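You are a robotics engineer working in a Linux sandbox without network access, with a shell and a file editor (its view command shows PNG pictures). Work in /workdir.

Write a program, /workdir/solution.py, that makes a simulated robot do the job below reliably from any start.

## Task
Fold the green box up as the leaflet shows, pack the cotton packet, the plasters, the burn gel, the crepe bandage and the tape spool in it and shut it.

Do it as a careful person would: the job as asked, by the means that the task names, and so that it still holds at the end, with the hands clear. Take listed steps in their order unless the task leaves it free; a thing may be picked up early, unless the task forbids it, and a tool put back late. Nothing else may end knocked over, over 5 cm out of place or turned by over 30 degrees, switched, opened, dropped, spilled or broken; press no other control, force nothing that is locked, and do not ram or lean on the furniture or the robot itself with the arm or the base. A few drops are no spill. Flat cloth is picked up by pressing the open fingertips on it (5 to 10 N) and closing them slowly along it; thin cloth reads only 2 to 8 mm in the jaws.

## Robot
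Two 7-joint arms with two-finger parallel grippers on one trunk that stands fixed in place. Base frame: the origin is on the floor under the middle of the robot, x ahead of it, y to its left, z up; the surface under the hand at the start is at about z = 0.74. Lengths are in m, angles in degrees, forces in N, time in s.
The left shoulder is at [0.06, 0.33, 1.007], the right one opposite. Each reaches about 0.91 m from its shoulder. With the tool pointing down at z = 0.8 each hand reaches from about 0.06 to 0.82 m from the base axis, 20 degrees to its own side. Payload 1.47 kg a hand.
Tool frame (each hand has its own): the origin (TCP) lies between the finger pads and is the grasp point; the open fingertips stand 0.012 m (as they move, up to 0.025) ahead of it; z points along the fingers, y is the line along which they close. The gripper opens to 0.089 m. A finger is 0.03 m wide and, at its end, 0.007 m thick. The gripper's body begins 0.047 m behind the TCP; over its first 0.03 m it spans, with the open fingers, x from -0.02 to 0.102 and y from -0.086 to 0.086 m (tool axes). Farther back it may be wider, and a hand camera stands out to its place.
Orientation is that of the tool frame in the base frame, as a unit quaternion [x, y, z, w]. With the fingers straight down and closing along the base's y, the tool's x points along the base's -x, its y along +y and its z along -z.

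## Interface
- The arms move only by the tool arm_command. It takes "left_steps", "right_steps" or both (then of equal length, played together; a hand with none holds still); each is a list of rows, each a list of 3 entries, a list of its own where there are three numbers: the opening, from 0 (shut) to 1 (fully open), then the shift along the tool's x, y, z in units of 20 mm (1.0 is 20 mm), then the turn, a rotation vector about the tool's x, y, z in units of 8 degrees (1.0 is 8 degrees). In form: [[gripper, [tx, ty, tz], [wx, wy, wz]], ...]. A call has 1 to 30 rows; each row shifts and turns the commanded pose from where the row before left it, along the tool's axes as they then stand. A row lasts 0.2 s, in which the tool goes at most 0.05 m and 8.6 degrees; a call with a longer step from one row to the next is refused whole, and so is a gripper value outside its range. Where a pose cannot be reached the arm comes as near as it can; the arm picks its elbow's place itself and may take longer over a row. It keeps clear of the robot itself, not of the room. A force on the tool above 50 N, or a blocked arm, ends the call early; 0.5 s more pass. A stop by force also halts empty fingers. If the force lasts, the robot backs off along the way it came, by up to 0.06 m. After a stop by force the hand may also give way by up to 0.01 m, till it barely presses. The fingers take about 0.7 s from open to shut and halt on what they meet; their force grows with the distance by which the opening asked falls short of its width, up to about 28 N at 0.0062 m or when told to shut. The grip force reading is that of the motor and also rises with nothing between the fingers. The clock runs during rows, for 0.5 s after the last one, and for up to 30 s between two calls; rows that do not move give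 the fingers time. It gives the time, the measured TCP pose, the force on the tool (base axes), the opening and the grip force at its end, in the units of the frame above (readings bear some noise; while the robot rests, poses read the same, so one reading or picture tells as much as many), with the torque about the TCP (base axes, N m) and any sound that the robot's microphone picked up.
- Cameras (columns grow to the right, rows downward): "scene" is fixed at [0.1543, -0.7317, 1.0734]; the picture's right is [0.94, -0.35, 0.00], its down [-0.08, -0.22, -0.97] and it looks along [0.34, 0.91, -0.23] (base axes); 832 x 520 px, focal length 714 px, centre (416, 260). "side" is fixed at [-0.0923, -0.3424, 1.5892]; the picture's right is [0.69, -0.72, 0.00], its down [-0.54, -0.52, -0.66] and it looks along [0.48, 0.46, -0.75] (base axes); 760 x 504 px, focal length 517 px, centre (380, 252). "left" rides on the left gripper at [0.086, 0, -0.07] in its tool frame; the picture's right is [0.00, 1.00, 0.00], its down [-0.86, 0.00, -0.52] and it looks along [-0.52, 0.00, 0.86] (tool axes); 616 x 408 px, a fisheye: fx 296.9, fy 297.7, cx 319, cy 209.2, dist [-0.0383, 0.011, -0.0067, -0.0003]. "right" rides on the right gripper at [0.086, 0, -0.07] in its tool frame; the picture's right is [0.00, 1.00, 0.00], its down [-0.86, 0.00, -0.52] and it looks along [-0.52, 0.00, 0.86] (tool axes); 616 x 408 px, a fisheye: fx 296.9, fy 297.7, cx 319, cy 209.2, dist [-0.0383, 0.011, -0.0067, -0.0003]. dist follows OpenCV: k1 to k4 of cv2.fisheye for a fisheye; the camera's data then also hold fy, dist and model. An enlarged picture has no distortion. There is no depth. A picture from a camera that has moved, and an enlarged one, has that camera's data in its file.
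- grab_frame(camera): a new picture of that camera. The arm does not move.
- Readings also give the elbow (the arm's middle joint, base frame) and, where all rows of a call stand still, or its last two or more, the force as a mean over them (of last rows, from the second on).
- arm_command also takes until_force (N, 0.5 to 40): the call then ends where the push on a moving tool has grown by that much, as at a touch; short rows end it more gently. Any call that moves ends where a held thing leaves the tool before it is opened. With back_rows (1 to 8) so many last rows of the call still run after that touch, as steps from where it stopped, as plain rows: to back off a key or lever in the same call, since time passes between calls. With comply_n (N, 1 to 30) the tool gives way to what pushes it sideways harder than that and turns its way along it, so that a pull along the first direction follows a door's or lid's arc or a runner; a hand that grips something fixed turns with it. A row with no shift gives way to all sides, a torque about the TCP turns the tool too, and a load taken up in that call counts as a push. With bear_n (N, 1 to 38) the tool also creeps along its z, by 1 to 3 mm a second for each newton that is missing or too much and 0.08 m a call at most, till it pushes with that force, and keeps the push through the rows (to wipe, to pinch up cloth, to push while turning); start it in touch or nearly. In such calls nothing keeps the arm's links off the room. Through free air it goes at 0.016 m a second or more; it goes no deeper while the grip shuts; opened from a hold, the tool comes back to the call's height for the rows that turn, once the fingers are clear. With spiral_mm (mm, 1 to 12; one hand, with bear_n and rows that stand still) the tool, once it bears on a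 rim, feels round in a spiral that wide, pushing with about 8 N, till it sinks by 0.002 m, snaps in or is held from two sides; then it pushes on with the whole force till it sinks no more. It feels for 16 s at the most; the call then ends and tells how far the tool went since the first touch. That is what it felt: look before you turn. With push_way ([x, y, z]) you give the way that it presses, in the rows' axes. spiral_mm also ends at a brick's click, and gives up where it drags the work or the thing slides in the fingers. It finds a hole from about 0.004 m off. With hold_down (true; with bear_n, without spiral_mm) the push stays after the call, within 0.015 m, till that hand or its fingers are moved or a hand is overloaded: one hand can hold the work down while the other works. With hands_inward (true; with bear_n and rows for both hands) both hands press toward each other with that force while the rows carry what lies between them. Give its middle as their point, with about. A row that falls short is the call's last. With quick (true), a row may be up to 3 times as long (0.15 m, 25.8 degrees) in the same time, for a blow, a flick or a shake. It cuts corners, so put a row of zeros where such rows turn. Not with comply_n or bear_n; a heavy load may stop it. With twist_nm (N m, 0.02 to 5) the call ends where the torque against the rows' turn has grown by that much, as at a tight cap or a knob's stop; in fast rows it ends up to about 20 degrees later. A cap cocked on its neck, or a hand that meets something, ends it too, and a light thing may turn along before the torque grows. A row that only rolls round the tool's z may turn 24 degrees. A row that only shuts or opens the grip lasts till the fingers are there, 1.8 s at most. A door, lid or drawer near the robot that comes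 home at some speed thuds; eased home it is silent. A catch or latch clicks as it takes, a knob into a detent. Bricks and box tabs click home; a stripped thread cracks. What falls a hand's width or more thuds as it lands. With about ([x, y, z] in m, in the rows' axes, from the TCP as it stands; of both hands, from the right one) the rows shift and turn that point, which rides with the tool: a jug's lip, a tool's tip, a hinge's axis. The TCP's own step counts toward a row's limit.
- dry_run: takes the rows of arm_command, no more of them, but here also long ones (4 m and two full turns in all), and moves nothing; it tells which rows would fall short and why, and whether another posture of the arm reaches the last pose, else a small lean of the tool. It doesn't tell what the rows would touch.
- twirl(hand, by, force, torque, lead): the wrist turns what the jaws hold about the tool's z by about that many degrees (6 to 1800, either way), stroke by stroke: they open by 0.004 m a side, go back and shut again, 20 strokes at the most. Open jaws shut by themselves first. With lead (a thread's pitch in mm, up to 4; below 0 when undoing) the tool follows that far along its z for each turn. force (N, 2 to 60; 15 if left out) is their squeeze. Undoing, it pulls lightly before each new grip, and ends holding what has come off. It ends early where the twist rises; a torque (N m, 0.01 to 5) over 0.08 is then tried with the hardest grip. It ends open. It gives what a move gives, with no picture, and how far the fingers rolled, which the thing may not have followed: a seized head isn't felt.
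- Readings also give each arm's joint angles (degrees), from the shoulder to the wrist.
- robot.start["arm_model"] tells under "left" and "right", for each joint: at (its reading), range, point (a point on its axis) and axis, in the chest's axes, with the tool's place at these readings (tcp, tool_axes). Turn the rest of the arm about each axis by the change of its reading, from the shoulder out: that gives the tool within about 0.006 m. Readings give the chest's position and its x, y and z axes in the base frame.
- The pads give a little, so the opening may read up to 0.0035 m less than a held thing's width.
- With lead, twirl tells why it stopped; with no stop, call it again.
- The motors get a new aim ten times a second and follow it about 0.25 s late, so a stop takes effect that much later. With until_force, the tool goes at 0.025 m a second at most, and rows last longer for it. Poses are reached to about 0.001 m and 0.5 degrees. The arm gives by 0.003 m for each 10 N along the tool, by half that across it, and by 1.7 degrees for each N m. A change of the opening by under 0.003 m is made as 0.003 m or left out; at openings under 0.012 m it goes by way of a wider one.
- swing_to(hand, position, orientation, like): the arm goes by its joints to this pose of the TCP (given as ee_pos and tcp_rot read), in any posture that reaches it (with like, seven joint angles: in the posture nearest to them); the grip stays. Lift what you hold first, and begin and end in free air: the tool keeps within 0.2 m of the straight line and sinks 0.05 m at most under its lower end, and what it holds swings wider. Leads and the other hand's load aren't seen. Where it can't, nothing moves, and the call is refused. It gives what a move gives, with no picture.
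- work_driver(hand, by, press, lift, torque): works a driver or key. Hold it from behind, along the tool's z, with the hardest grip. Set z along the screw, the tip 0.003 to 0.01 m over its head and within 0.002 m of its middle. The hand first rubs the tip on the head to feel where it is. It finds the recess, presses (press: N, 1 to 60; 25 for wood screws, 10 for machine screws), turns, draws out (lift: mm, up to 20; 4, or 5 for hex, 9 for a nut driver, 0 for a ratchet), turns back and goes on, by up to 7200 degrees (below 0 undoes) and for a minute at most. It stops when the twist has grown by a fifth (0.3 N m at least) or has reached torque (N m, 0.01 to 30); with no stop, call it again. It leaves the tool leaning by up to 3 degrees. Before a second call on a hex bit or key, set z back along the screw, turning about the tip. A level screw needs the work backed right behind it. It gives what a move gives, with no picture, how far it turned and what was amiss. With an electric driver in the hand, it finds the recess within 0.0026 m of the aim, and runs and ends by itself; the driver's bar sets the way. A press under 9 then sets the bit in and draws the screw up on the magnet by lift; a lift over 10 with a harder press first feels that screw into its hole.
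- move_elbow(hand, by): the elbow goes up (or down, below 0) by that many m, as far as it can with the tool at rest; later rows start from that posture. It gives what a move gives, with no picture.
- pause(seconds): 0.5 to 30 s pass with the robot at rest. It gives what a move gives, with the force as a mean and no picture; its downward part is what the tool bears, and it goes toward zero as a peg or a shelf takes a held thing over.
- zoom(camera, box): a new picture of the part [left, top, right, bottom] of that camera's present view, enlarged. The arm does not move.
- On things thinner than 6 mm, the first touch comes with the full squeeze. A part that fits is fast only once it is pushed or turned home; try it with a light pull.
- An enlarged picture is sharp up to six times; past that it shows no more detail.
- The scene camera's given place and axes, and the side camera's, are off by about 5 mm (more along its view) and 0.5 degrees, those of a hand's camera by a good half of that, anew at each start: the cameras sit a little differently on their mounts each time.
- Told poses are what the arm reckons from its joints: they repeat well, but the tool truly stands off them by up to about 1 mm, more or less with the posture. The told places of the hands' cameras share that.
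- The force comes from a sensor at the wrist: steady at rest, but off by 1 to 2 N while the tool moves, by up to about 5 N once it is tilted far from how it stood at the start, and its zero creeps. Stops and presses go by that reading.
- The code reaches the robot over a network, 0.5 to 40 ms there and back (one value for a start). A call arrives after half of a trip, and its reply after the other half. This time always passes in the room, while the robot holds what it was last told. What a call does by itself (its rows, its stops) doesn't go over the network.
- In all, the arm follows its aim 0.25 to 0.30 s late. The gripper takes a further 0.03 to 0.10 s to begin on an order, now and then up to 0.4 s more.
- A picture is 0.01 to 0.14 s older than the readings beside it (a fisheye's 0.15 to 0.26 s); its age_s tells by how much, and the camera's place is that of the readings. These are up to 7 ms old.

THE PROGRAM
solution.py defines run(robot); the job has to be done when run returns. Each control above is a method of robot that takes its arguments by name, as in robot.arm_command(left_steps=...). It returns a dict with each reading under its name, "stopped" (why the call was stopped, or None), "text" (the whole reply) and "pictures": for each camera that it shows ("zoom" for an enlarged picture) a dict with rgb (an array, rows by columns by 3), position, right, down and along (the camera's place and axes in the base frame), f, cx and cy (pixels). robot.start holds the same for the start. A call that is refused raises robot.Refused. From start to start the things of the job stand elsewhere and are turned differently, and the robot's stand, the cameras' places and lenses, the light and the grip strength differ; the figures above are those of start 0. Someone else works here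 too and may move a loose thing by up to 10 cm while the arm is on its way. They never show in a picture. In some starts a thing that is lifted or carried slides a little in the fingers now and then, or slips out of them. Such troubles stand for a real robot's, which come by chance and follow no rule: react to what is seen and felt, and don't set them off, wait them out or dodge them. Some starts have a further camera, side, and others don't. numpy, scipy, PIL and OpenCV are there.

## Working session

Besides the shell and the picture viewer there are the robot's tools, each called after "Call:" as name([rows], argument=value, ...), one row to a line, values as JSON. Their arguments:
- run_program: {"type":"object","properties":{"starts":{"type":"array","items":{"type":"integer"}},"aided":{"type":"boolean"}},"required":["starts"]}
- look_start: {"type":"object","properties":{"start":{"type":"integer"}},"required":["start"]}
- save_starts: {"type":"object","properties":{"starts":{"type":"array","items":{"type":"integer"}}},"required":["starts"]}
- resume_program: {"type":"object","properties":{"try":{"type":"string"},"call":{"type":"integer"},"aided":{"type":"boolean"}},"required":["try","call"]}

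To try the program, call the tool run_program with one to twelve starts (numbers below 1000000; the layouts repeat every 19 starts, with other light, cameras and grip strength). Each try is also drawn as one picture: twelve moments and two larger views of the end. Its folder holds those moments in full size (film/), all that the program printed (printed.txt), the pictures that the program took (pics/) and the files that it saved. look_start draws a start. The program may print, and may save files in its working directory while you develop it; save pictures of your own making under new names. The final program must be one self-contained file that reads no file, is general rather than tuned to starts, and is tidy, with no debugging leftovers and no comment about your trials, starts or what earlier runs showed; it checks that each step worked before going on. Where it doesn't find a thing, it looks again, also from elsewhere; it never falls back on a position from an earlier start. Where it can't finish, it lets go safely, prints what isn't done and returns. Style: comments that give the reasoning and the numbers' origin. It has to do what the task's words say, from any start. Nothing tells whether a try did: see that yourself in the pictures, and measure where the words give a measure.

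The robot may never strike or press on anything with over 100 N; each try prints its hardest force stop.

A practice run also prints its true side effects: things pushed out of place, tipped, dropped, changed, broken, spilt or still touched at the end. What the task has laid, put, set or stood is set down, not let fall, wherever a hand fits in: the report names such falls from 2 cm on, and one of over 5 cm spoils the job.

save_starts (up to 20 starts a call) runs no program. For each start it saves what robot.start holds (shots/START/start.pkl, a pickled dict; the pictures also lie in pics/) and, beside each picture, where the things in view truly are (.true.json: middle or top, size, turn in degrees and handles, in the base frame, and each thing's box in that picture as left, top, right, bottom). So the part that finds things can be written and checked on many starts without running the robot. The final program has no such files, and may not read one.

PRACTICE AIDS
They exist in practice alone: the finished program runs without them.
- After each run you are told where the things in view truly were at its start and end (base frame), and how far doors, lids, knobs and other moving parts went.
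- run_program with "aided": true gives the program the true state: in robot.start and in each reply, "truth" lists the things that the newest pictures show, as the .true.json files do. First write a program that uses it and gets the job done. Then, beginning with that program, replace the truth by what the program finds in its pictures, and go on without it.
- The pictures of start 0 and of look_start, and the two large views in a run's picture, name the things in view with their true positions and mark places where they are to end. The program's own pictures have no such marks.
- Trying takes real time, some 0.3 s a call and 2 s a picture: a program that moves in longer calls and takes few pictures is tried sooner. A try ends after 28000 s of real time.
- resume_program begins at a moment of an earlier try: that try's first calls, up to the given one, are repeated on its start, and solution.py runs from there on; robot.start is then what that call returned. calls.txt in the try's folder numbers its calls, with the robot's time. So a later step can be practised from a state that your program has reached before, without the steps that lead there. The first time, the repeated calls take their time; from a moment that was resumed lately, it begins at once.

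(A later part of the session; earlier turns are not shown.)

```bash
cd /workdir; cat src/p1_geometry.py src/p2*.py
```

```text
"""Fold a card mailer box, pack five first-aid goods into it and shut it.

Lengths are in mm, angles in degrees, forces in N.

Box frame: the origin is on the table under the middle of the box's floor, u points to the lid, v to the left,
z up. A hand pose is [x, y, z, yaw, tilt about x, tilt about y, opening] in the base frame. Its point is the
middle between the fingertips, because the tips do the folding and move against the TCP as the jaws open.
"""
import re
from typing import NamedTuple

import cv2
import numpy as np
from scipy.spatial.transform import Rotation

# A hand is named by the sign of its side, so that one routine serves both sides and -hand is the other hand.
LEFT, RIGHT = 1, -1
HANDS = (LEFT, RIGHT)
SIDE = {LEFT: "left", RIGHT: "right"}
OPEN = 89.0  # the jaws' full opening
TABLE = 740.0  # the table's height as told; it is checked by touch


class Mishap(Exception):
    """A step went wrong in a way that another try may mend."""


class GiveUp(Exception):
    """The job cannot be finished."""


def sind(angle):
    return np.sin(np.radians(angle))


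def cosd(angle):
    return np.cos(np.radians(angle))


def heading(angle):
    return np.array([cosd(angle), sind(angle)])


def rotation(vector):
    return Rotation.from_rotvec(vector, degrees=True).as_matrix()


def about_z(angle):
    return rotation([0, 0, angle])


# ---------------------------------------------------------------------------------------------------------------
# The hand's shape


def tool_axes(yaw, tilt_x=0, tilt_y=0):
    """The tool's axes as columns. At yaw 0 the fingers point down and the camera is on the robot's side."""
    return rotation([tilt_x, tilt_y, 0]) @ about_z(yaw) @ np.diag([-1.0, 1.0, -1.0])


def tip_lead(opening):
    """How far the tips stand ahead of the TCP: they ride on 55 mm links, 12 mm ahead when open, 25 at most."""
    return np.sqrt(55 ** 2 - (opening / 2 - 9) ** 2) - 29.75


def hand_blocks(opening):
    """Boxes (low corner, high corner) that enclose the hand, in tool axes from the middle of the tips."""
    pad, body, links = opening / 2, -tip_lead(opening) - 47, 60 + 26 * opening / OPEN
    return np.array([
        [[-15, pad, -39], [15, pad + 13, 0]],  # the fingers
        [[-15, -pad - 13, -39], [15, -pad, 0]],
        [[-15, pad, -60], [15, pad + 35, -30]],  # their knuckles
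        [[-15, -pad - 35, -60], [15, -pad, -30]],
        [[-17, -links, -105], [17, links, -55]],  # the links
        [[-38, -52, body - 110], [38, 52, body]],  # the body
        [[30, -22, body - 60], [102, 22, body - 5]],  # the camera
        [[-60, -25, body - 85], [0, 25, body - 30]],  # its clamp
        [[-42, -42, body - 230], [42, 42, body - 110]],  # the wrist
    ])


CAMERA_BLOCK = 6
BLOCK_SKIN = np.array([p for p in np.ndindex(7, 7, 7) if 0 in p or 6 in p]) / 6


def hand_gap(first, second):
    """The least distance between two hands at these poses."""
    gap = np.inf
    for one, other in ((first, second), (second, first)):
        blocks = hand_blocks(one[6])
        skin = (blocks[:, :1] + BLOCK_SKIN * (blocks[:, 1:] - blocks[:, :1])).reshape(-1, 3)
        skin = (skin @ tool_axes(*one[3:6]).T + one[:3] - other[:3]) @ tool_axes(*other[3:6])
        blocks = hand_blocks(other[6])
        outside = np.maximum(blocks[:, :1] - skin, skin - blocks[:, 1:])
        gap = min(gap, (np.linalg.norm(np.maximum(outside, 0), axis=2) + np.minimum(outside.max(2), 0)).min())
    return gap


# ---------------------------------------------------------------------------------------------------------------
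# The box's shape. The creases and cut edges of the flat blank were measured in rectified pictures of it.

CARD = 3.0  # the card's thickness
HALF_DEPTH, HALF_WIDTH = 77.0, 96.3  # the floor, from its middle to its creases
WALL = 52.4  # front and back wall, crease to crease
WALL_TOP, INNER_WALL = 7.3, 51.2
SIDE_WALL, EAR_HINGE = 53.7, 73.3
LID, WING_HINGE, WING, FLAP = 143.6, 91.7, 45.8, 46.2
LID_HINGE = HALF_DEPTH + WALL
FLAP_HINGE = LID_HINGE + LID


def blank():
    """name: (parent, a point of the crease, the direction away from the parent, outline), parents first."""
    def band(u0, half0, u1, half1):
        return [(u0, half0), (u1, half1), (u1, -half1), (u0, -half0)]

    top = -HALF_DEPTH - WALL
    inner = top - WALL_TOP
    panels = {
        "floor": (None, None, None, band(-HALF_DEPTH, HALF_WIDTH, HALF_DEPTH, HALF_WIDTH)),
        "front wall": ("floor", (-HALF_DEPTH, 0), (-1, 0), band(-HALF_DEPTH, 96.5, top, 96.5)),
        "wall top": ("front wall", (top, 0), (-1, 0), band(top, 94, inner, 94)),
        "inner wall": ("wall top", (inner, 0), (-1, 0), band(inner, 94, inner - INNER_WALL, 94)),
        "back wall": ("floor", (HALF_DEPTH, 0), (1, 0), band(HALF_DEPTH, 96.5, LID_HINGE, 96.5)),
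        "lid": ("back wall", (LID_HINGE, 0), (1, 0), band(LID_HINGE, WING_HINGE, FLAP_HINGE, WING_HINGE)),
        "flap": ("lid", (FLAP_HINGE, 0), (1, 0), band(FLAP_HINGE, 87, FLAP_HINGE + FLAP, 76)),
    }
    rim = HALF_WIDTH + SIDE_WALL
    side = np.array([(-EAR_HINGE, HALF_WIDTH), (-EAR_HINGE, rim), (EAR_HINGE, rim), (EAR_HINGE, HALF_WIDTH)])
    ear = np.array([(EAR_HINGE, 100), (133.5, 100), (133.5, 137.5), (113, 148), (EAR_HINGE, 148)])
    wing = np.array([(136, WING_HINGE), (139.5, 103), (147, 112.5), (166, 127), (188, WING_HINGE + WING),
                     (250, WING_HINGE + WING), (267, WING_HINGE)])
    for s, name in SIDE.items():
        panels[f"{name} side"] = ("floor", (0, s * HALF_WIDTH), (0, s), side * (1, s))
        panels[f"{name} front ear"] = (f"{name} side", (-EAR_HINGE, 0), (-1, 0), ear * (-1, s))
        panels[f"{name} back ear"] = (f"{name} side", (EAR_HINGE, 0), (1, 0), ear * (1, s))
        panels[f"{name} wing"] = ("lid", (0, s * WING_HINGE), (0, s), wing * (1, s))
    return panels


def densify(outline, step=5.0):
    """Points all along a closed outline, since a fisheye bends its straight edges."""
    corners = np.asarray(outline, float)
    return np.vstack([np.linspace(a, b, int(np.linalg.norm(b - a) / step) + 1, endpoint=False)
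                      for a, b in zip(corners, np.roll(corners, -1, axis=0))])


PANELS = blank()
OUTLINES = {name: densify(panel[3]) for name, panel in PANELS.items()}


def panel_frames(state):
    """name: (axes, origin) that take a point of the flat blank to the base frame.

    The state holds x, y, yaw and table, each crease's angle, and "tipped": 1 while the back wall lies on the
    table and carries the tray in the air, else 0.
    """
    def folded(frame, crease, outward, angle):
        axes, origin = frame
        turn, point = rotation(np.array([outward[1], -outward[0], 0.0]) * angle), np.array([*crease, 0.0])
        return axes @ turn, origin + axes @ (point - turn @ point)

    lying = about_z(state["yaw"]), np.array([state["x"], state["y"], state["table"] + CARD / 2])
    frames = {"floor": folded(lying, (HALF_DEPTH, 0), (-1, 0), state["tipped"] * state["back wall"])}
    for name, (parent, crease, outward, _) in PANELS.items():
        if parent:
            frames[name] = folded(frames[parent], crease, outward, state[name])
    return frames


def faces(state, eye):
    """name: the outline of that face of each panel which is turned to the eye. Cut edges are not green."""
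    return {name: OUTLINES[name] @ axes[:, :2].T + origin + axes[:, 2] * np.sign((eye - origin) @ axes[:, 2]) * CARD / 2
            for name, (axes, origin) in panel_frames(state).items()}


# ---------------------------------------------------------------------------------------------------------------
# Seeing the box: its model is fitted to the outline of the green in the hand cameras' pictures.

# How far a hand camera may sit off its told place (along its axes) and be turned (about them), as told.
MOUNT_SPREAD = (3.0, 3.0, 4.0, 0.4, 0.4, 0.4)
MOUNTS = {(hand, k): spread for hand in HANDS for k, spread in enumerate(MOUNT_SPREAD)}


def sample(image, pixels):
    """The image at a grid of pixel positions; zero outside it."""
    return cv2.remap(image, np.clip(pixels, -9, 9999).astype(np.float32), None, cv2.INTER_LINEAR)


class View:
    """A hand camera's picture, with what is green in it and what the hands hide."""

    def __init__(self, hand, picture, hand_poses):
        self.hand = hand
        self.eye = np.asarray(picture["position"]) * 1000
        self.axes = np.array([picture["right"], picture["down"], picture["along"]])
        self.centre = np.array([picture["cx"], picture["cy"]]) - 0.5
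        self.focal = np.array([picture["f"], picture["fy"]])
        self.distortion = picture["dist"]
        self.clear = 1 - self.hidden(picture["rgb"].shape[:2], hand_poses).astype(np.float32)

        # Most pale pixels show the grey table, which gives the colour cast and the exposure: it becomes 1, 1, 1.
        rgb = cv2.GaussianBlur(picture["rgb"].astype(np.float32), (0, 0), 0.8)
        pale = rgb[(rgb.min(2) > 0.7 * rgb.max(2)) & (rgb.min(2) > 50)]
        self.rgb = rgb / (np.median(pale, axis=0) if len(pale) else np.float32(128))

        # The card has about 0.4 of its green in red and 0.65 in blue, in light and shade alike.
        red, green, blue = self.rgb.transpose(2, 0, 1)
        self.excess = np.maximum(np.minimum(green - red, 2 * (green - blue)), 0)
        self.green = self.excess / (green + 0.06)
        card, other = self.green > 0.2, (self.green < 0.1) & (green > 0.25)
        self.vote = (card.astype(np.float32) - other) * self.clear

    def bent(self, angle):
        """The fisheye's radius, in focal lengths, for a ray that far off its axis (radians)."""
        return angle * np.polyval([*self.distortion[::-1], 1], np.minimum(angle, 1.4) ** 2)

    def hidden(self, shape, hand_poses, step=4, margin=3):
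        """The pixels whose rays meet a hand, with a margin for the camera's unknown mounting error."""
        flat = (np.mgrid[step / 2:shape[0]:step, step / 2:shape[1]:step][::-1].transpose(1, 2, 0) - self.centre) / self.focal
        radius = np.linalg.norm(flat, axis=2, keepdims=True) + 1e-9
        angles = np.linspace(0, 1.6, 80)
        angle = np.interp(radius, self.bent(angles), angles)
        rays = np.dstack([flat / radius * np.sin(angle), np.cos(angle)]) @ self.axes
        hit = np.zeros(rays.shape[:2], bool)
        for hand, pose in hand_poses.items():
            axes, blocks = tool_axes(*pose[3:6]), hand_blocks(pose[6])
            eye, along = (self.eye - pose[:3]) @ axes, rays @ axes + 1e-9
            for low, high in blocks[:CAMERA_BLOCK] if hand == self.hand else blocks:
                a, b = (low - margin - eye) / along, (high + margin - eye) / along
                hit |= np.maximum(a, b).min(2) > np.maximum(np.minimum(a, b).max(2), 0)
        return cv2.resize(hit.astype(np.float32), shape[::-1]) > 0

    def project(self, points, state):
        mount = np.array([state[self.hand, k] for k in range(6)])
        local = ((points - self.eye) @ self.axes.T - mount[:3]) @ rotation(mount[3:])
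        radius = np.linalg.norm(local[..., :2], axis=-1, keepdims=True) + 1e-9
        return self.centre + self.focal * local[..., :2] / radius * self.bent(np.arctan2(radius, local[..., 2:]))

    def outlines(self, state):
        """The panels' outlines in the picture, one after another in one array."""
        return self.project(np.vstack(list(faces(state, self.eye).values())), state)

    def cover(self, outlines):
        """The pixels that the box covers; the seams between its faces are closed."""
        mask = np.zeros(self.clear.shape, np.uint8)
        for outline in np.split(outlines, PANEL_ENDS[:-1]):
            cv2.fillPoly(mask, [np.round(outline * 8).astype(np.int32)], 1, shift=3)
        return cv2.morphologyEx(mask, cv2.MORPH_CLOSE, np.ones((5, 5), np.uint8)).astype(np.float32)


PANEL_ENDS = np.cumsum([len(outline) for outline in OUTLINES.values()])
NEXT_POINT = np.concatenate([np.roll(part, -1) for part in np.split(np.arange(PANEL_ENDS[-1]), PANEL_ENDS[:-1])])


def edge_middles(outlines):
    return (outlines + outlines[NEXT_POINT]) / 2


def match_edges(view, state, reach):
    """Look up to reach pixels across the model's silhouette for the place where the green ends.

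    Returns the pieces of outline that are in plain view, their normals, the places found, and which were found.
    """
    outlines = view.outlines(state)
    cover, middles, along = view.cover(outlines), edge_middles(outlines), outlines[NEXT_POINT] - outlines
    normals = along[:, ::-1] * (1, -1) / (np.linalg.norm(along, axis=1, keepdims=True) + 1e-9)

    def across(image, offsets):
        return sample(image, middles[:, None] + normals[:, None] * np.asarray(offsets, float)[:, None])

    # Of a panel that is seen edge-on, the brown cut edge shows rather than a face, so keep away from it.
    clear = view.clear.copy()
    for (name, (axes, origin)), outline in zip(panel_frames(state).items(), np.split(outlines, PANEL_ENDS[:-1])):
        sight = axes[:, :2] @ OUTLINES[name].mean(0) + origin - view.eye
        if abs(sight @ axes[:, 2]) < 0.12 * np.linalg.norm(sight):
            cv2.polylines(clear, [np.round(outline).astype(np.int32)], True, 0, 5)

    behind, ahead = across(cover, [-2, 2]).T
    normals *= np.sign(behind - ahead)[:, None]
    in_view = (np.abs(behind - ahead) > 0.7) & (across(clear, [-5, 0, 5]).min(1) > 0.99)
    in_view &= across(view.rgb[..., 1].copy(), [4])[:, 0] > 0.12  # black is outside the lens's circle

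    offsets = np.arange(-reach, reach + 0.1, 0.25)
    fall = across(view.excess, offsets - 1) - across(view.excess, offsets + 1)
    fall *= (across(view.green, offsets - 2) > 0.2) & (across(view.green, offsets + 3) < 0.15)
    fall *= across(clear, offsets + 2) * np.exp(-(offsets / reach) ** 2 / 2)
    near_peak = np.abs(offsets - offsets[fall.argmax(1), None]) < 2
    weight = np.maximum(fall - 0.7 * fall.max(1, keepdims=True), 0) * near_peak
    places = middles + normals * (weight @ offsets / (weight.sum(1) + 1e-9))[:, None]
    return np.flatnonzero(in_view), normals[in_view], places[in_view], fall.max(1)[in_view] > 0.01


def fit(views, state, spreads, reaches=(16, 12, 8, 6, 5, 5)):
    """Adjust the entries named in spreads (each with its expected error) till the outlines agree.

    Gauss-Newton with Cauchy weights, so that a panel that stands otherwise than thought does not drag the rest.
    Returns the new state and the share of the visible silhouette that lies within two pixels of a green edge.
    """
    keys, scale = list(spreads), np.array(list(spreads.values()))
    start, change = np.array([state[key] for key in keys], float), np.zeros(len(spreads))

    def changed(by):
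        return {**state, **dict(zip(keys, start + by * scale))}

    def misses(by):
        return np.concatenate([((edge_middles(view.outlines(changed(by)))[pieces] - places) * normals).sum(1)
                               for view, (pieces, normals, places, _) in zip(views, matches)])

    for reach in reaches:
        matches = [match_edges(view, changed(change), reach) for view in views]
        found = np.concatenate([match[3] for match in matches])
        if found.sum() < 30:
            return state, 0.0
        miss = misses(change)
        slopes = np.array([(misses(change + 0.001 * unit) - miss) / 0.001 for unit in np.eye(len(keys))])
        step = np.zeros(len(keys))
        for _ in range(5):
            weighted = slopes * found / (1 + ((miss + step @ slopes) / (reach / 6)) ** 2)
            step = -np.linalg.solve(weighted @ slopes.T + np.eye(len(keys)), weighted @ miss + change)
        change = change + step
    return changed(change), float(np.mean(found & (np.abs(misses(change)) < 2)))


def table_grid(xs, ys, z):
    """Points of a level plane, x along the columns and y along the rows."""
    x, y = np.meshgrid(xs, ys)
    return np.dstack([x, y, np.full(x.shape, z)])


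def search_place(views, state, turns, cell=4.0):
    """The place and yaw, anywhere in reach, at which the model's silhouette covers most green and least else.

    Picture and silhouette are both laid out on the table's plane, where moving the box only shifts the pattern.
    That is exact for the flat blank and near enough for a standing one, which gains by a second round.
    """
    span = np.arange(-360, 361, cell)
    xs, ys = np.arange(150, 701, cell), np.arange(-300, 501, cell)
    field = table_grid(np.arange(xs[0] + span[0], xs[-1] + span[-1] + 1, cell),
                       np.arange(ys[0] + span[0], ys[-1] + span[-1] + 1, cell), state["table"])
    scores = np.zeros((len(turns), len(ys), len(xs)))
    for view in views:
        pattern = np.zeros((len(span), len(span)), np.float32)
        for face in faces(state, view.eye).values():
            rays = face - view.eye
            shadow = view.eye[:2] + rays[:, :2] * (state["table"] - view.eye[2]) / np.minimum(rays[:, 2:], -1)
            cv2.fillPoly(pattern, [np.round((shadow - (state["x"], state["y"]) - span[0]) / cell).astype(np.int32)], 1)
        votes = sample(view.vote, view.project(field, state))
        for score, turn in zip(scores, turns):
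            turned = cv2.warpAffine(pattern, cv2.getRotationMatrix2D((len(span) // 2,) * 2, -turn, 1), pattern.shape)
            score += cv2.matchTemplate(votes, turned, cv2.TM_CCORR)
    turn, row, column = np.unravel_index(scores.argmax(), scores.shape)
    return {**state, "x": xs[column], "y": ys[row], "yaw": state["yaw"] + turns[turn]}


def search_angles(views, state, candidates):
    """Of several guesses at some creases' angles, the one whose silhouette matches best; ties go to the first."""
    guesses = [{**state, **candidate} for candidate in candidates]
    scores = np.array([sum((view.cover(view.outlines(guess)) * view.vote).sum() for view in views) for guess in guesses])
    scores[0] += 150  # pixels: a thin line along an edge is no evidence
    return guesses[scores.argmax()]
```

```bash
cd /workdir; cat src/p3*.py src/p4*.py
```

```text
# ---------------------------------------------------------------------------------------------------------------
# Seeing the goods: the pattern of each one's top is matched in a picture laid out on the plane of that top.

BOARD = 9.0  # the thickness of the board that the goods lie on; each pick checks it by touch

# Colours as (hue, its tolerance, least and most saturation, least brightness against the table's).
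BLUE, ORANGE, RED = (223, 25, 0.25, 1, 0.85), (14, 10, 0.43, 1, 0.85), (353, 11, 0.4, 1, 0.72)
TAN, WHITE = (34, 28, 0.1, 0.26, 0.25), (0, 360, -1, 0.22, 1.15)


class Good(NamedTuple):
    length: float
    width: float
    height: float
    colour: tuple
    band: float  # the share of the top's width that has this colour, along one edge or round the rim
    level: float  # the height at which its outline shows: less than its own if its flanks look like its top
    give: float  # how far under its width the jaws are set: more for soft goods, which hold less at first
    slot: tuple  # its place (u, v) in the box


# Three lanes along u, with 11 mm between them for a finger and 20 mm to the side walls for a knuckle and a wing.
# In front, 7 mm stay free for the lid's flap.
GOODS = {
    "cotton packet": Good(78, 52, 24, BLUE, 0.42, 22, 5, (-20, 46)),
    "plasters": Good(70, 42, 20, ORANGE, 0.35, 20, 3, (-23, -51)),
    "burn gel": Good(94, 28, 22, RED, 0.35, 22, 3, (-9, -5)),
    "crepe bandage": Good(42, 42, 25, TAN, 1.0, 21, 5, (46, 46)),
    "tape spool": Good(48, 48, 18, BLUE, 0.48, 18, 3, (42, -51)),
}


def likeness(hsv, colour):
    """From 0 to 1, how well each pixel has this colour."""
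    hue, tolerance, pale, full, dim = colour
    off = np.abs((hsv[..., 0] - hue + 180) % 360 - 180)
    margins = ((tolerance - off) / 6, (hsv[..., 1] - pale) / 0.06, (full - hsv[..., 1]) / 0.06, (hsv[..., 2] - dim) / 0.25)
    return np.clip(np.array(margins) + 0.5, 0, 1).prod(0).astype(np.float32)


def patterns(good, turn, cell):
    """(colour, weights) pairs that reward the colour where the top has it and fine it in a 5 mm seam around."""
    span = np.arange(-(good.length // cell * 0.6 // 1) - 4, good.length // cell * 0.6 // 1 + 5) * cell
    along, across, _ = (table_grid(span, span, 0) @ about_z(turn)).transpose(2, 0, 1)
    if good.length == good.width:
        outside = np.hypot(along, across) - good.width / 2
        band = (outside < 0) & (outside >= -good.band * good.width / 2)
        parts = [(good.colour, band, 1.0)]
    else:
        outside = np.maximum(np.abs(along) - good.length / 2, np.abs(across) - good.width / 2)
        band = (outside < 0) & (across < (good.band - 0.5) * good.width)
        parts = [(good.colour, band, 0.7), (WHITE, (outside < 0) & ~band, 0.5)]
    result = []
    for colour, region, weight in parts:
        seam = (outside < 5) & ~region
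        result.append((colour, (weight * (region / region.sum() - 0.7 * seam / seam.sum())).astype(np.float32)))
    return result


def match_good(view, state, good, floor, centre, reach, cell, turns):
    """The best (score, x, y, turn) for a good that stands at height floor within reach of centre."""
    count = int(reach / cell) + len(patterns(good, 0, cell)[0][1]) // 2
    span = np.arange(-count, count + 1) * cell
    pixels = view.project(table_grid(centre[0] + span, centre[1] + span, state["table"] + floor + good.level), state)
    hsv = cv2.cvtColor(sample(view.rgb, pixels), cv2.COLOR_RGB2HSV)
    maps = {colour: likeness(hsv, colour) * sample(view.clear, pixels) for colour in (good.colour, WHITE)}
    turns = turns[:1] if good.length == good.width else turns
    scores = np.array([sum(cv2.matchTemplate(maps[colour], weights, cv2.TM_CCORR)
                           for colour, weights in patterns(good, turn, cell)) for turn in turns])
    # The peak can be flat-topped, so take the middle of its top.
    best = np.array(np.unravel_index(scores.argmax(), scores.shape))
    top = np.argwhere(scores > scores.max() - 0.02)
    turn, row, column = top[(np.abs(top - best) <= (3, 6, 6)).all(1)].mean(0)
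    return (scores.max(), centre[0] + (column - int(reach / cell)) * cell, centre[1] + (row - int(reach / cell)) * cell,
            np.interp(turn, range(len(turns)), turns))


def find_good(view, state, good, floor, centre, reach):
    """A coarse match over the whole area and all turns, then a fine one round its result."""
    _, x, y, turn = match_good(view, state, good, floor, centre, reach, 2.0, np.arange(-180, 180, 8.0))
    return match_good(view, state, good, floor, (x, y), 8, 0.8, turn + np.arange(-10, 11, 2.0))


# ---------------------------------------------------------------------------------------------------------------
# Moving the arms

ROW_TIME, ROWS_PER_CALL = 0.2, 30


def blend(start, end, count):
    """count poses that lead evenly from start (left out) to end."""
    return list(np.linspace(start, end, count + 1)[1:])


class Arms:
    """Turns ways, given as lists of absolute hand poses, into the robot's relative rows."""

    def __init__(self, robot):
        self.robot, self.reading = robot, robot.start
        self.aim = {hand: np.array([0, 0, 0, 0, 0, 0, min(self.width(hand), OPEN)]) for hand in HANDS}
        self.zero = {hand: np.zeros(3) for hand in HANDS}
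        self.settle(HANDS)

    def width(self, hand):
        return self.reading[f"{SIDE[hand]}_grip_width"] * 1000

    def force(self, hand):
        return np.array(self.reading[f"{SIDE[hand]}_force"]) - self.zero[hand]

    def measured(self, hand):
        """The hand's pose by its readings, with the opening as asked and the yaw counted on from the aim's."""
        axes, aim = Rotation.from_quat(self.reading[f"{SIDE[hand]}_tcp_rot"]).as_matrix(), self.aim[hand]
        hinge = np.cross([0, 0, -1], axes[:, 2])
        tilt = hinge / (np.linalg.norm(hinge) + 1e-12) * np.degrees(np.arctan2(np.linalg.norm(hinge), -axes[2, 2]))
        closing = rotation(-tilt) @ axes[:, 1]
        yaw = aim[3] + (np.degrees(np.arctan2(-closing[0], closing[1])) - aim[3] + 180) % 360 - 180
        tips = np.array(self.reading[f"{SIDE[hand]}_ee_pos"]) * 1000 + axes[:, 2] * tip_lead(aim[6])
        return np.array([*tips, yaw, *tilt[:2], aim[6]])

    def settle(self, hands):
        """For hands at rest in free air: drop what error the relative rows have gathered, and zero the force."""
        for hand in hands:
            self.aim[hand] = self.measured(hand)
            self.zero[hand] += self.force(hand)

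    def pause(self, seconds):
        self.reading = self.robot.pause(seconds=seconds)

    def view(self, hand):
        picture = self.robot.grab_frame(camera=SIDE[hand])["pictures"][SIDE[hand]]
        return View(hand, picture, {each: self.measured(each) for each in HANDS})

    @staticmethod
    def tcp(pose):
        axes = tool_axes(*pose[3:6])
        return pose[:3] - axes[:, 2] * tip_lead(pose[6]), axes

    def rows(self, hand, poses):
        rows, (place, axes) = [], self.tcp(self.aim[hand])
        for pose in poses:
            new_place, new_axes = self.tcp(pose)
            turn = Rotation.from_matrix(axes.T @ new_axes).as_rotvec(degrees=True)
            rows.append([float(np.clip(pose[6] / OPEN, 0, 1)), ((new_place - place) @ axes / 20).tolist(), (turn / 8).tolist()])
            place, axes = new_place, new_axes
        return rows

    def move(self, ways, speed=200, turn=40, carrying=False, **options):
        """Lead the hands along their ways in step. Returns False if a touch or a lost load ended the move."""
        ways = {hand: np.vstack([self.aim[hand], way]) for hand, way in ways.items()}
        steps = {hand: [] for hand in ways}
        for leg in range(1, max(map(len, ways.values()))):
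            ends = {hand: way[np.minimum([leg - 1, leg], len(way) - 1)] for hand, way in ways.items()}
            seconds = max(max(np.linalg.norm((b - a)[:3]) / speed, 1.05 * np.linalg.norm((b - a)[3:6]) / turn)
                          for a, b in ends.values())
            for hand, (a, b) in ends.items():
                steps[hand] += blend(a, b, int(seconds / ROW_TIME) + 1)
        while any(steps.values()):
            call = {hand: poses[:ROWS_PER_CALL] for hand, poses in steps.items()}
            idle = {hand: self.aim[hand] for hand in HANDS if hand not in call}
            self.reading = self.robot.arm_command(**{f"{SIDE[hand]}_steps": self.rows(hand, poses)
                                                     for hand, poses in call.items()}, **options)
            self.aim.update({hand: poses[-1] for hand, poses in call.items()})
            stop, done = self.reading["stopped"], ROWS_PER_CALL
            short = [key for key in self.reading if "out of reach" in key]
            if stop or short:
                self.aim = {hand: self.measured(hand) for hand in HANDS}
            if short:
                raise Mishap(f"{short[0]}: {self.reading[short[0]]}")
            if stop and "left the tool" in stop and not carrying:
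                # Card that springs off a finger counts as a lost load. The stop also eases the other hand,
                # so that takes up its hold again before the move goes on.
                done = int(re.search(r"row (\d+)", stop).group(1)) - 1
                if idle:
                    self.move(idle)
            elif stop and ("left the tool" in stop or "as was asked" in stop):
                return False
            elif stop:
                raise Mishap(stop)
            steps = {hand: poses[done:] for hand, poses in steps.items()}
        return True

    def travel(self, goals, height):
        """Rise to height and go to above the goals, swerving outward as far as it takes to keep the hands apart."""
        def high(pose, hand, swerve=0):
            if hand not in goals:
                return self.aim[hand]
            return np.array([pose[0], pose[1] + swerve * (0.5 if hand == LEFT else -1), max(pose[2], height), *pose[3:]])

        def way(hand, swerve):
            start, goal = self.aim[hand], goals.get(hand)
            middle = [high(start, hand, swerve), high(goal, hand, swerve)] if swerve else []
            return [high(start, hand), *middle, high(goal, hand)]

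        for swerve in range(0, 201, 40):
            left, right = ([pose for a, b in zip(poses, poses[1:]) for pose in np.linspace(a, b, 12)]
                           for poses in (way(LEFT, swerve), way(RIGHT, swerve)))
            gaps = [hand_gap(*pair) for pair in zip(left, right)]
            if min(gaps) > min(20, gaps[0] - 2, gaps[-1] - 2):
                self.move({hand: way(hand, swerve) for hand in goals})
                return
        raise Mishap("the hands cannot pass each other")

    def swing(self, hand, pose):
        """Go to a pose with the elbow straight up and the wrist unflipped, where all joints have most room."""
        place, axes = self.tcp(pose)
        bearing = np.degrees(np.arctan2(330 - hand * place[1], place[0] - 60))  # inward, from the shoulder
        self.reading = self.robot.swing_to(
            hand=SIDE[hand], position=(place / 1000).tolist(), orientation=Rotation.from_matrix(axes).as_quat().tolist(),
            like=[float(bearing), 5, 0, 115, 0, 60, float(hand * pose[3] + bearing - 180)])
        self.aim[hand] = np.array([*pose[:6], self.aim[hand][6]])
        self.settle([hand])
```

```bash
cd /workdir; cat src/p5*.py; cat src/p7*.py
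```

```text
# ---------------------------------------------------------------------------------------------------------------
# Working in the box's frame

# Yaws as seen from a hand's own side; the wrists have most room between these two.
AHEAD = 180  # the camera points ahead and the jaws close along v
OUTWARD = 265  # the camera points away from the other hand and the jaws close along u


def pose(u, v, z, yaw, lean=(0, 0), opening=0.0, at=(0, 0, 0)):
    """A pose in the box frame. The hand's top leans toward (u, v) by lean; at is the tool point put there."""
    tilt = (-lean[1], lean[0])
    return np.array([*(np.array([u, v, z]) - tool_axes(yaw, *tilt) @ at), yaw, *tilt, opening])


def shifted(start, u=0.0, v=0.0, z=0.0, opening=None):
    return np.array([*(start[:3] + (u, v, z)), *start[3:6], start[6] if opening is None else opening])


def watching(hand):
    """Where an idle hand is out of the way and sees the box."""
    return pose(80, hand * 200, 170, hand * AHEAD, opening=30)


class Bench:
    """Knows where the box is and how it is folded, and moves the hands relative to it."""

    def __init__(self, robot):
        self.arms = Arms(robot)
        self.state = {"x": 400.0, "y": 0.0, "yaw": 0.0, "table": TABLE, "tipped": 0,
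                      **dict.fromkeys(PANELS, 0.0), **dict.fromkeys(MOUNTS, 0.0)}
        self.creases = {}  # name: (the angle at which a folded crease should rest, by how much it may differ)
        self.views = []

    def to_base(self, local):
        turn, origin = about_z(self.state["yaw"]), [self.state[key] for key in ("x", "y", "table")]
        return np.array([*(turn @ local[:3] + origin), local[3] + self.state["yaw"], *(turn[:2, :2] @ local[4:6]), local[6]])

    def to_box(self, base):
        turn, origin = about_z(self.state["yaw"]), [self.state[key] for key in ("x", "y", "table")]
        return np.array([*((base[:3] - origin) @ turn), base[3] - self.state["yaw"], *(base[4:6] @ turn[:2, :2]), base[6]])

    def aim(self, hand):
        return self.to_box(self.arms.aim[hand])

    def here(self, hand):
        return self.to_box(self.arms.measured(hand))

    def force(self, hand):
        return self.arms.force(hand) @ about_z(self.state["yaw"])

    def move_both(self, ways, **options):
        return self.arms.move({hand: [self.to_base(p) for p in np.atleast_2d(way)] for hand, way in ways.items()}, **options)

    def move(self, hand, way, **options):
        return self.move_both({hand: way}, **options)

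    def safe_height(self):
        """35 mm over the box's highest point, and over a standing wall in any case."""
        top = max(face[:, 2].max() for face in faces(self.state, np.zeros(3)).values()) - self.state["table"]
        return max(top, WALL + CARD) + 35

    def travel(self, goals):
        self.arms.travel({hand: self.to_base(goal) for hand, goal in goals.items()}, self.state["table"] + self.safe_height())

    def approach(self, goals):
        """Go to poses next to the card, with a last look from just above them: the box may have been moved."""
        for _ in range(4):
            self.travel(goals)
            self.look()
            self.arms.settle(goals)
            if all(np.linalg.norm((self.aim(hand) - goal)[:2]) < 10 for hand, goal in goals.items()):
                self.move_both({hand: [shifted(goal, z=self.aim(hand)[2] - goal[2]), goal] for hand, goal in goals.items()}, speed=120)
                return
        raise Mishap("the box keeps moving")

    def hold(self, hand, contact, force):
        """Press on the card at contact, then shed the side load that would shift the box on letting go."""
        corner = 12 * abs(tool_axes(*contact[3:6])[2, 0])  # a leaning finger touches with its corner first
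        self.move(hand, shifted(contact, z=corner - 0.3 * force), speed=40)  # the arm gives 0.3 mm/N
        for _ in range(3):
            error = self.force(hand) - (0, 0, force)
            if np.abs(error).max() < 2.5:
                break
            self.move(hand, shifted(self.aim(hand), *np.clip(0.55 * error, -6, 6)))  # arm, pads and card: 0.55 mm/N
        if self.force(hand)[2] < force / 2:
            raise Mishap(f"the {SIDE[hand]} hand has no hold on the box")

    def let_go(self, hand):
        """Unload a pressing hand slowly and where it is, so that it does not flick the card, and lift it."""
        rest = np.array([*self.here(hand)[:3], *self.aim(hand)[3:]])
        self.move(hand, [*blend(self.aim(hand), rest, 4), *(shifted(rest, z=z) for z in (1, 3, 8, 25))])

    def expect(self, angles, spread=3.0):
        self.creases.update({name: (angle, spread) for name, angle in angles.items()})
        self.state.update(angles)

    def take_views(self):
        self.arms.pause(0.5)  # a fisheye picture is up to 0.26 s old
        self.views = [self.arms.view(hand) for hand in HANDS]

    def fit_views(self, guess):
        """Fit from this guess; the result is kept if most of the outline agrees with it."""
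        guess = {**guess, **{name: angle for name, (angle, _) in self.creases.items()}}
        state, agreement = fit(self.views, guess, {"x": 5, "y": 5, "yaw": 2, **{name: spread for name, (_, spread) in self.creases.items()}})
        if agreement > 0.7:
            self.state = state
        return agreement > 0.7

    def look(self, doubts=()):
        """Measure the box anew. Each doubt is a list of other ways in which some creases may have ended."""
        for overview in (None, *OVERVIEWS):
            if overview:
                self.arms.travel(overview, self.state["table"] + self.safe_height())
            self.take_views()
            for search in (False, True):
                guess = self.state
                for _ in range(2 * search):
                    guess = search_place(self.views, guess, np.arange(-45, 46, 3.0))
                if doubts:
                    guess = fit(self.views, guess, {"x": 5, "y": 5, "yaw": 2})[0]
                for others in doubts:
                    guess = search_angles(self.views, guess, [{}, *others])
                    self.creases.update({name: (guess[name], self.creases[name][1]) for name in others[0]})
                if self.fit_views(guess):
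                    return
        raise GiveUp("the box is not to be seen as it should be")

    def find_blank(self):
        """Find the flat blank, and use it as a gauge for how the hand cameras sit on their mounts.

        A mounting error turns with the hand and the blank does not, so views at opposite yaws tell them apart.
        """
        for hand in HANDS:
            self.arms.swing(hand, OVERVIEWS[0][hand])
        for overview in OVERVIEWS * 2:
            self.arms.travel(overview, TABLE)
            self.take_views()
            views, free = self.views, {"x": 10, "y": 10, "yaw": 3, **MOUNTS}
            state, agreement = fit(views, search_place(views, self.state, np.arange(-180, 180, 4.0) - self.state["yaw"]), free)
            if agreement < 0.7:
                continue
            self.state = state
            for yaw, v in ((OUTWARD - 170, 30), (OUTWARD, 70)):
                self.travel({LEFT: pose(190, v, 110, yaw, opening=OPEN), RIGHT: pose(-20, -v - 30, 110, 20 - yaw, opening=OPEN)})
                self.take_views()
                views = views + self.views
            self.state, agreement = fit(views, state, free)
            if agreement > 0.85:
                return
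        raise GiveUp("the flat green box was not found")


def overview(x, y_left, y_right, z, yaw):
    return {hand: np.array([x, y, TABLE + z, hand * yaw, 0, 0, OPEN]) for hand, y in ((LEFT, y_left), (RIGHT, y_right))}


# Poses in the base frame from which the two cameras cover the table within the arms' common reach.
OVERVIEWS = [overview(440, 270, -10, 220, AHEAD), overview(440, 270, 30, 190, 255), overview(380, 300, -60, 300, 130)]


# ---------------------------------------------------------------------------------------------------------------
# Packing and shutting

FOUND = 0.55  # a good in plain view scores 0.7 or more, anything else 0.4 at most
GRIP_DEPTH = 12.0  # how far the tips reach down a good's flanks: deeper, the knuckles would meet the walls


def lid_point(slope, distance, above=CARD / 2):
    """(u, z) of a point of the lid, that far from its crease, when the lid points at slope (180 is shut).

    Pushed from behind, lid and back wall rise nearly as one till the wall stands.
    """
    wall = min(slope, np.interp(slope, [41, 105], [41, 90]))
    return np.array([HALF_DEPTH, CARD / 2]) + WALL * heading(wall) + distance * heading(slope) + above * heading(slope - 90)


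class Packer(Folder):
    def right_view(self):
        self.arms.pause(0.5)
        return self.arms.view(RIGHT)

    def search_good(self, name):
        """Look for a good from several places, beginning over the right half of the table."""
        for x, y, z, yaw in ((450, -110, 200, -180), (400, -120, 200, -100), (400, 60, 220, -180), (420, -260, 220, -180)):
            self.arms.travel({RIGHT: np.array([x, y, self.state["table"] + z, yaw, 0, 0, OPEN])}, self.state["table"] + 110)
            score, *place = find_good(self.right_view(), self.state, GOODS[name], BOARD, (420, y), 260)
            if score > FOUND:
                return place
        raise Mishap("it is nowhere to be seen")

    def pick(self, name):
        """Take a good across its width. Returns the height of the tips over its foot."""
        good, table = GOODS[name], self.state["table"]
        x, y, turn = self.search_good(name)
        for _ in range(4):
            yaw = -120 if good.length == good.width else (turn + 210) % 180 - 210
            self.arms.travel({RIGHT: np.array([x, y, table + 100, yaw, 0, 0, OPEN])}, table + 100)
            view = self.right_view()
            self.arms.settle([RIGHT])
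            score, x, y, turn = find_good(view, self.state, good, BOARD, (x, y), 130)
            if score < FOUND:
                raise Mishap("it is no longer where it was")
            if np.hypot(*(self.arms.aim[RIGHT][:2] - (x, y))) < 10:
                break
        yaw = yaw if good.length == good.width else yaw + (turn - yaw + 90) % 180 - 90

        def over(z, opening):
            return np.array([x, y, table + z, yaw, 0, 0, opening])

        # Feel for what it stands on. A touch well above the board is a finger on the good itself.
        wide = good.width + 26
        self.arms.move({RIGHT: [over(70, wide), over(BOARD + good.height + 8, wide)]}, speed=100)
        self.arms.move({RIGHT: over(-3, wide)}, speed=25, until_force=3)
        floor = self.arms.measured(RIGHT)[2] - table
        if floor > BOARD + 6:
            raise Mishap("a finger came down on something")
        tips = floor + good.height - GRIP_DEPTH
        self.arms.move({RIGHT: [over(tips, good.width + extra) for extra in (26, 16, 8, 2, -good.give, -good.give, -good.give)]})
        if self.arms.width(RIGHT) < good.width - good.give + 1:
            raise Mishap("the jaws shut on nothing")
        return good.height - GRIP_DEPTH

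    def pack(self, name):
        good = GOODS[name]
        reach, grip = self.pick(name), good.width - good.give
        over_wall = WALL + CARD + 10 + reach
        lifted = shifted(self.aim(RIGHT), z=over_wall - self.aim(RIGHT)[2])
        above = pose(*good.slot, over_wall, -AHEAD, opening=grip)
        if not self.move(RIGHT, [lifted, pose(-10, -140, over_wall, -AHEAD, opening=grip), above], speed=150, carrying=True):
            raise Mishap("it slipped out of the fingers")
        self.move(RIGHT, pose(*good.slot, CARD + reach + 30, -AHEAD, opening=grip), speed=100, carrying=True)
        self.move(RIGHT, pose(*good.slot, CARD + reach - 4, -AHEAD, opening=grip), speed=20, carrying=True, until_force=3)
        self.move(RIGHT, shifted(self.aim(RIGHT), opening=good.width + 4))
        self.move(RIGHT, shifted(self.aim(RIGHT), z=70), speed=100)
        self.move(RIGHT, pose(0, 0, 130, -AHEAD, opening=OPEN))
        score, x, y, turn = find_good(self.right_view(), self.state, good, CARD, (self.state["x"], self.state["y"]), 90)
        log("  placed", name, round(score, 2), self.to_box(np.array([x, y, 0, turn, 0, 0, 0]))[[0, 1, 3]])
        return score > FOUND

    def shut(self):
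        """Swing the lid over, pinch its flap inward till it clears the inner wall, and press the lid down."""
        def on_lid(slope, lean, opening, inset, back=0):
            if slope - lean < 90:  # the lid still overhangs, so its far crease bears on the pad
                u, z = lid_point(slope, LID)
                return pose(u + back, 5, z + 1, 270, (-lean, 0), opening, (0, opening / 2, -inset))
            u, z = lid_point(slope, LID - inset)
            return far_pad(u + back, z + 1, lean, opening, v=5)

        def pinching(slope, flap):
            """One tip on the lid, 40 mm from the flap's crease, the other 29 mm down the flap."""
            tip = lid_point(slope, LID, 0) + 29 * heading(slope + flap) + CARD / 2 * heading(slope + flap - 90)
            across = lid_point(slope, LID - 40) - tip
            return on_lid(slope, np.degrees(np.arctan2(across[1], across[0])), np.linalg.norm(across), 40, 3)

        corner = pose(-85, -82, WALL + CARD, -AHEAD, (-12, -42))  # on the front wall's end, clear of lid and left hand
        start = self.state["back wall"] + self.state["lid"]
        self.approach({LEFT: on_lid(start, -25, 55, 26, 12), RIGHT: shifted(corner, z=24)})
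        self.hold(RIGHT, corner, 26)
        self.move(LEFT, [on_lid(slope, np.interp(slope, [60, 110], [-25, -6]), np.interp(slope, [45, 70], [55, 80]), 26)
                         for slope in np.linspace(start, 150, 15)], speed=80)
        self.move(LEFT, on_lid(150, -8, 80, 40, 3), speed=30)
        # The flap's edge passes behind the wall from 99 degrees on; the pinch loses about 7 degrees by slip.
        self.move(LEFT, [pinching(*w) for w in ((150, 50), (150, 75), (150, 92), (150, 109), (158, 109), (165, 109))], speed=30, turn=20)
        self.move(LEFT, [on_lid(167, 20, 62, 40), on_lid(172, 0, 80, 40, -1), on_lid(180.5, 0, 80, 40, -3)], speed=50)
        self.arms.pause(5)
        self.let_go(LEFT)
        self.let_go(RIGHT)
        self.expect({"back wall": 88, "lid": 92, "flap": 88})
        self.check([{"lid": a, "flap": 60} for a in range(40, 86, 5)])
        return self.state["back wall"] + self.state["lid"] > 177

    def work(self):
        self.find_blank()
        self.fold()
        self.travel({LEFT: pose(0, 240, 170, OUTWARD, opening=OPEN)})
        for name in GOODS:
            self.insist(f"packing the {name}", self.pack, name)
        self.insist("shutting the lid", self.shut)
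        self.travel({hand: watching(hand) for hand in HANDS})


def run(robot):
    packer = Packer(robot)
    try:
        packer.work()
        print("The box is folded, packed and shut.")
    except (GiveUp, Mishap, robot.Refused) as reason:
        print(f"Stopped: {reason}.")
```

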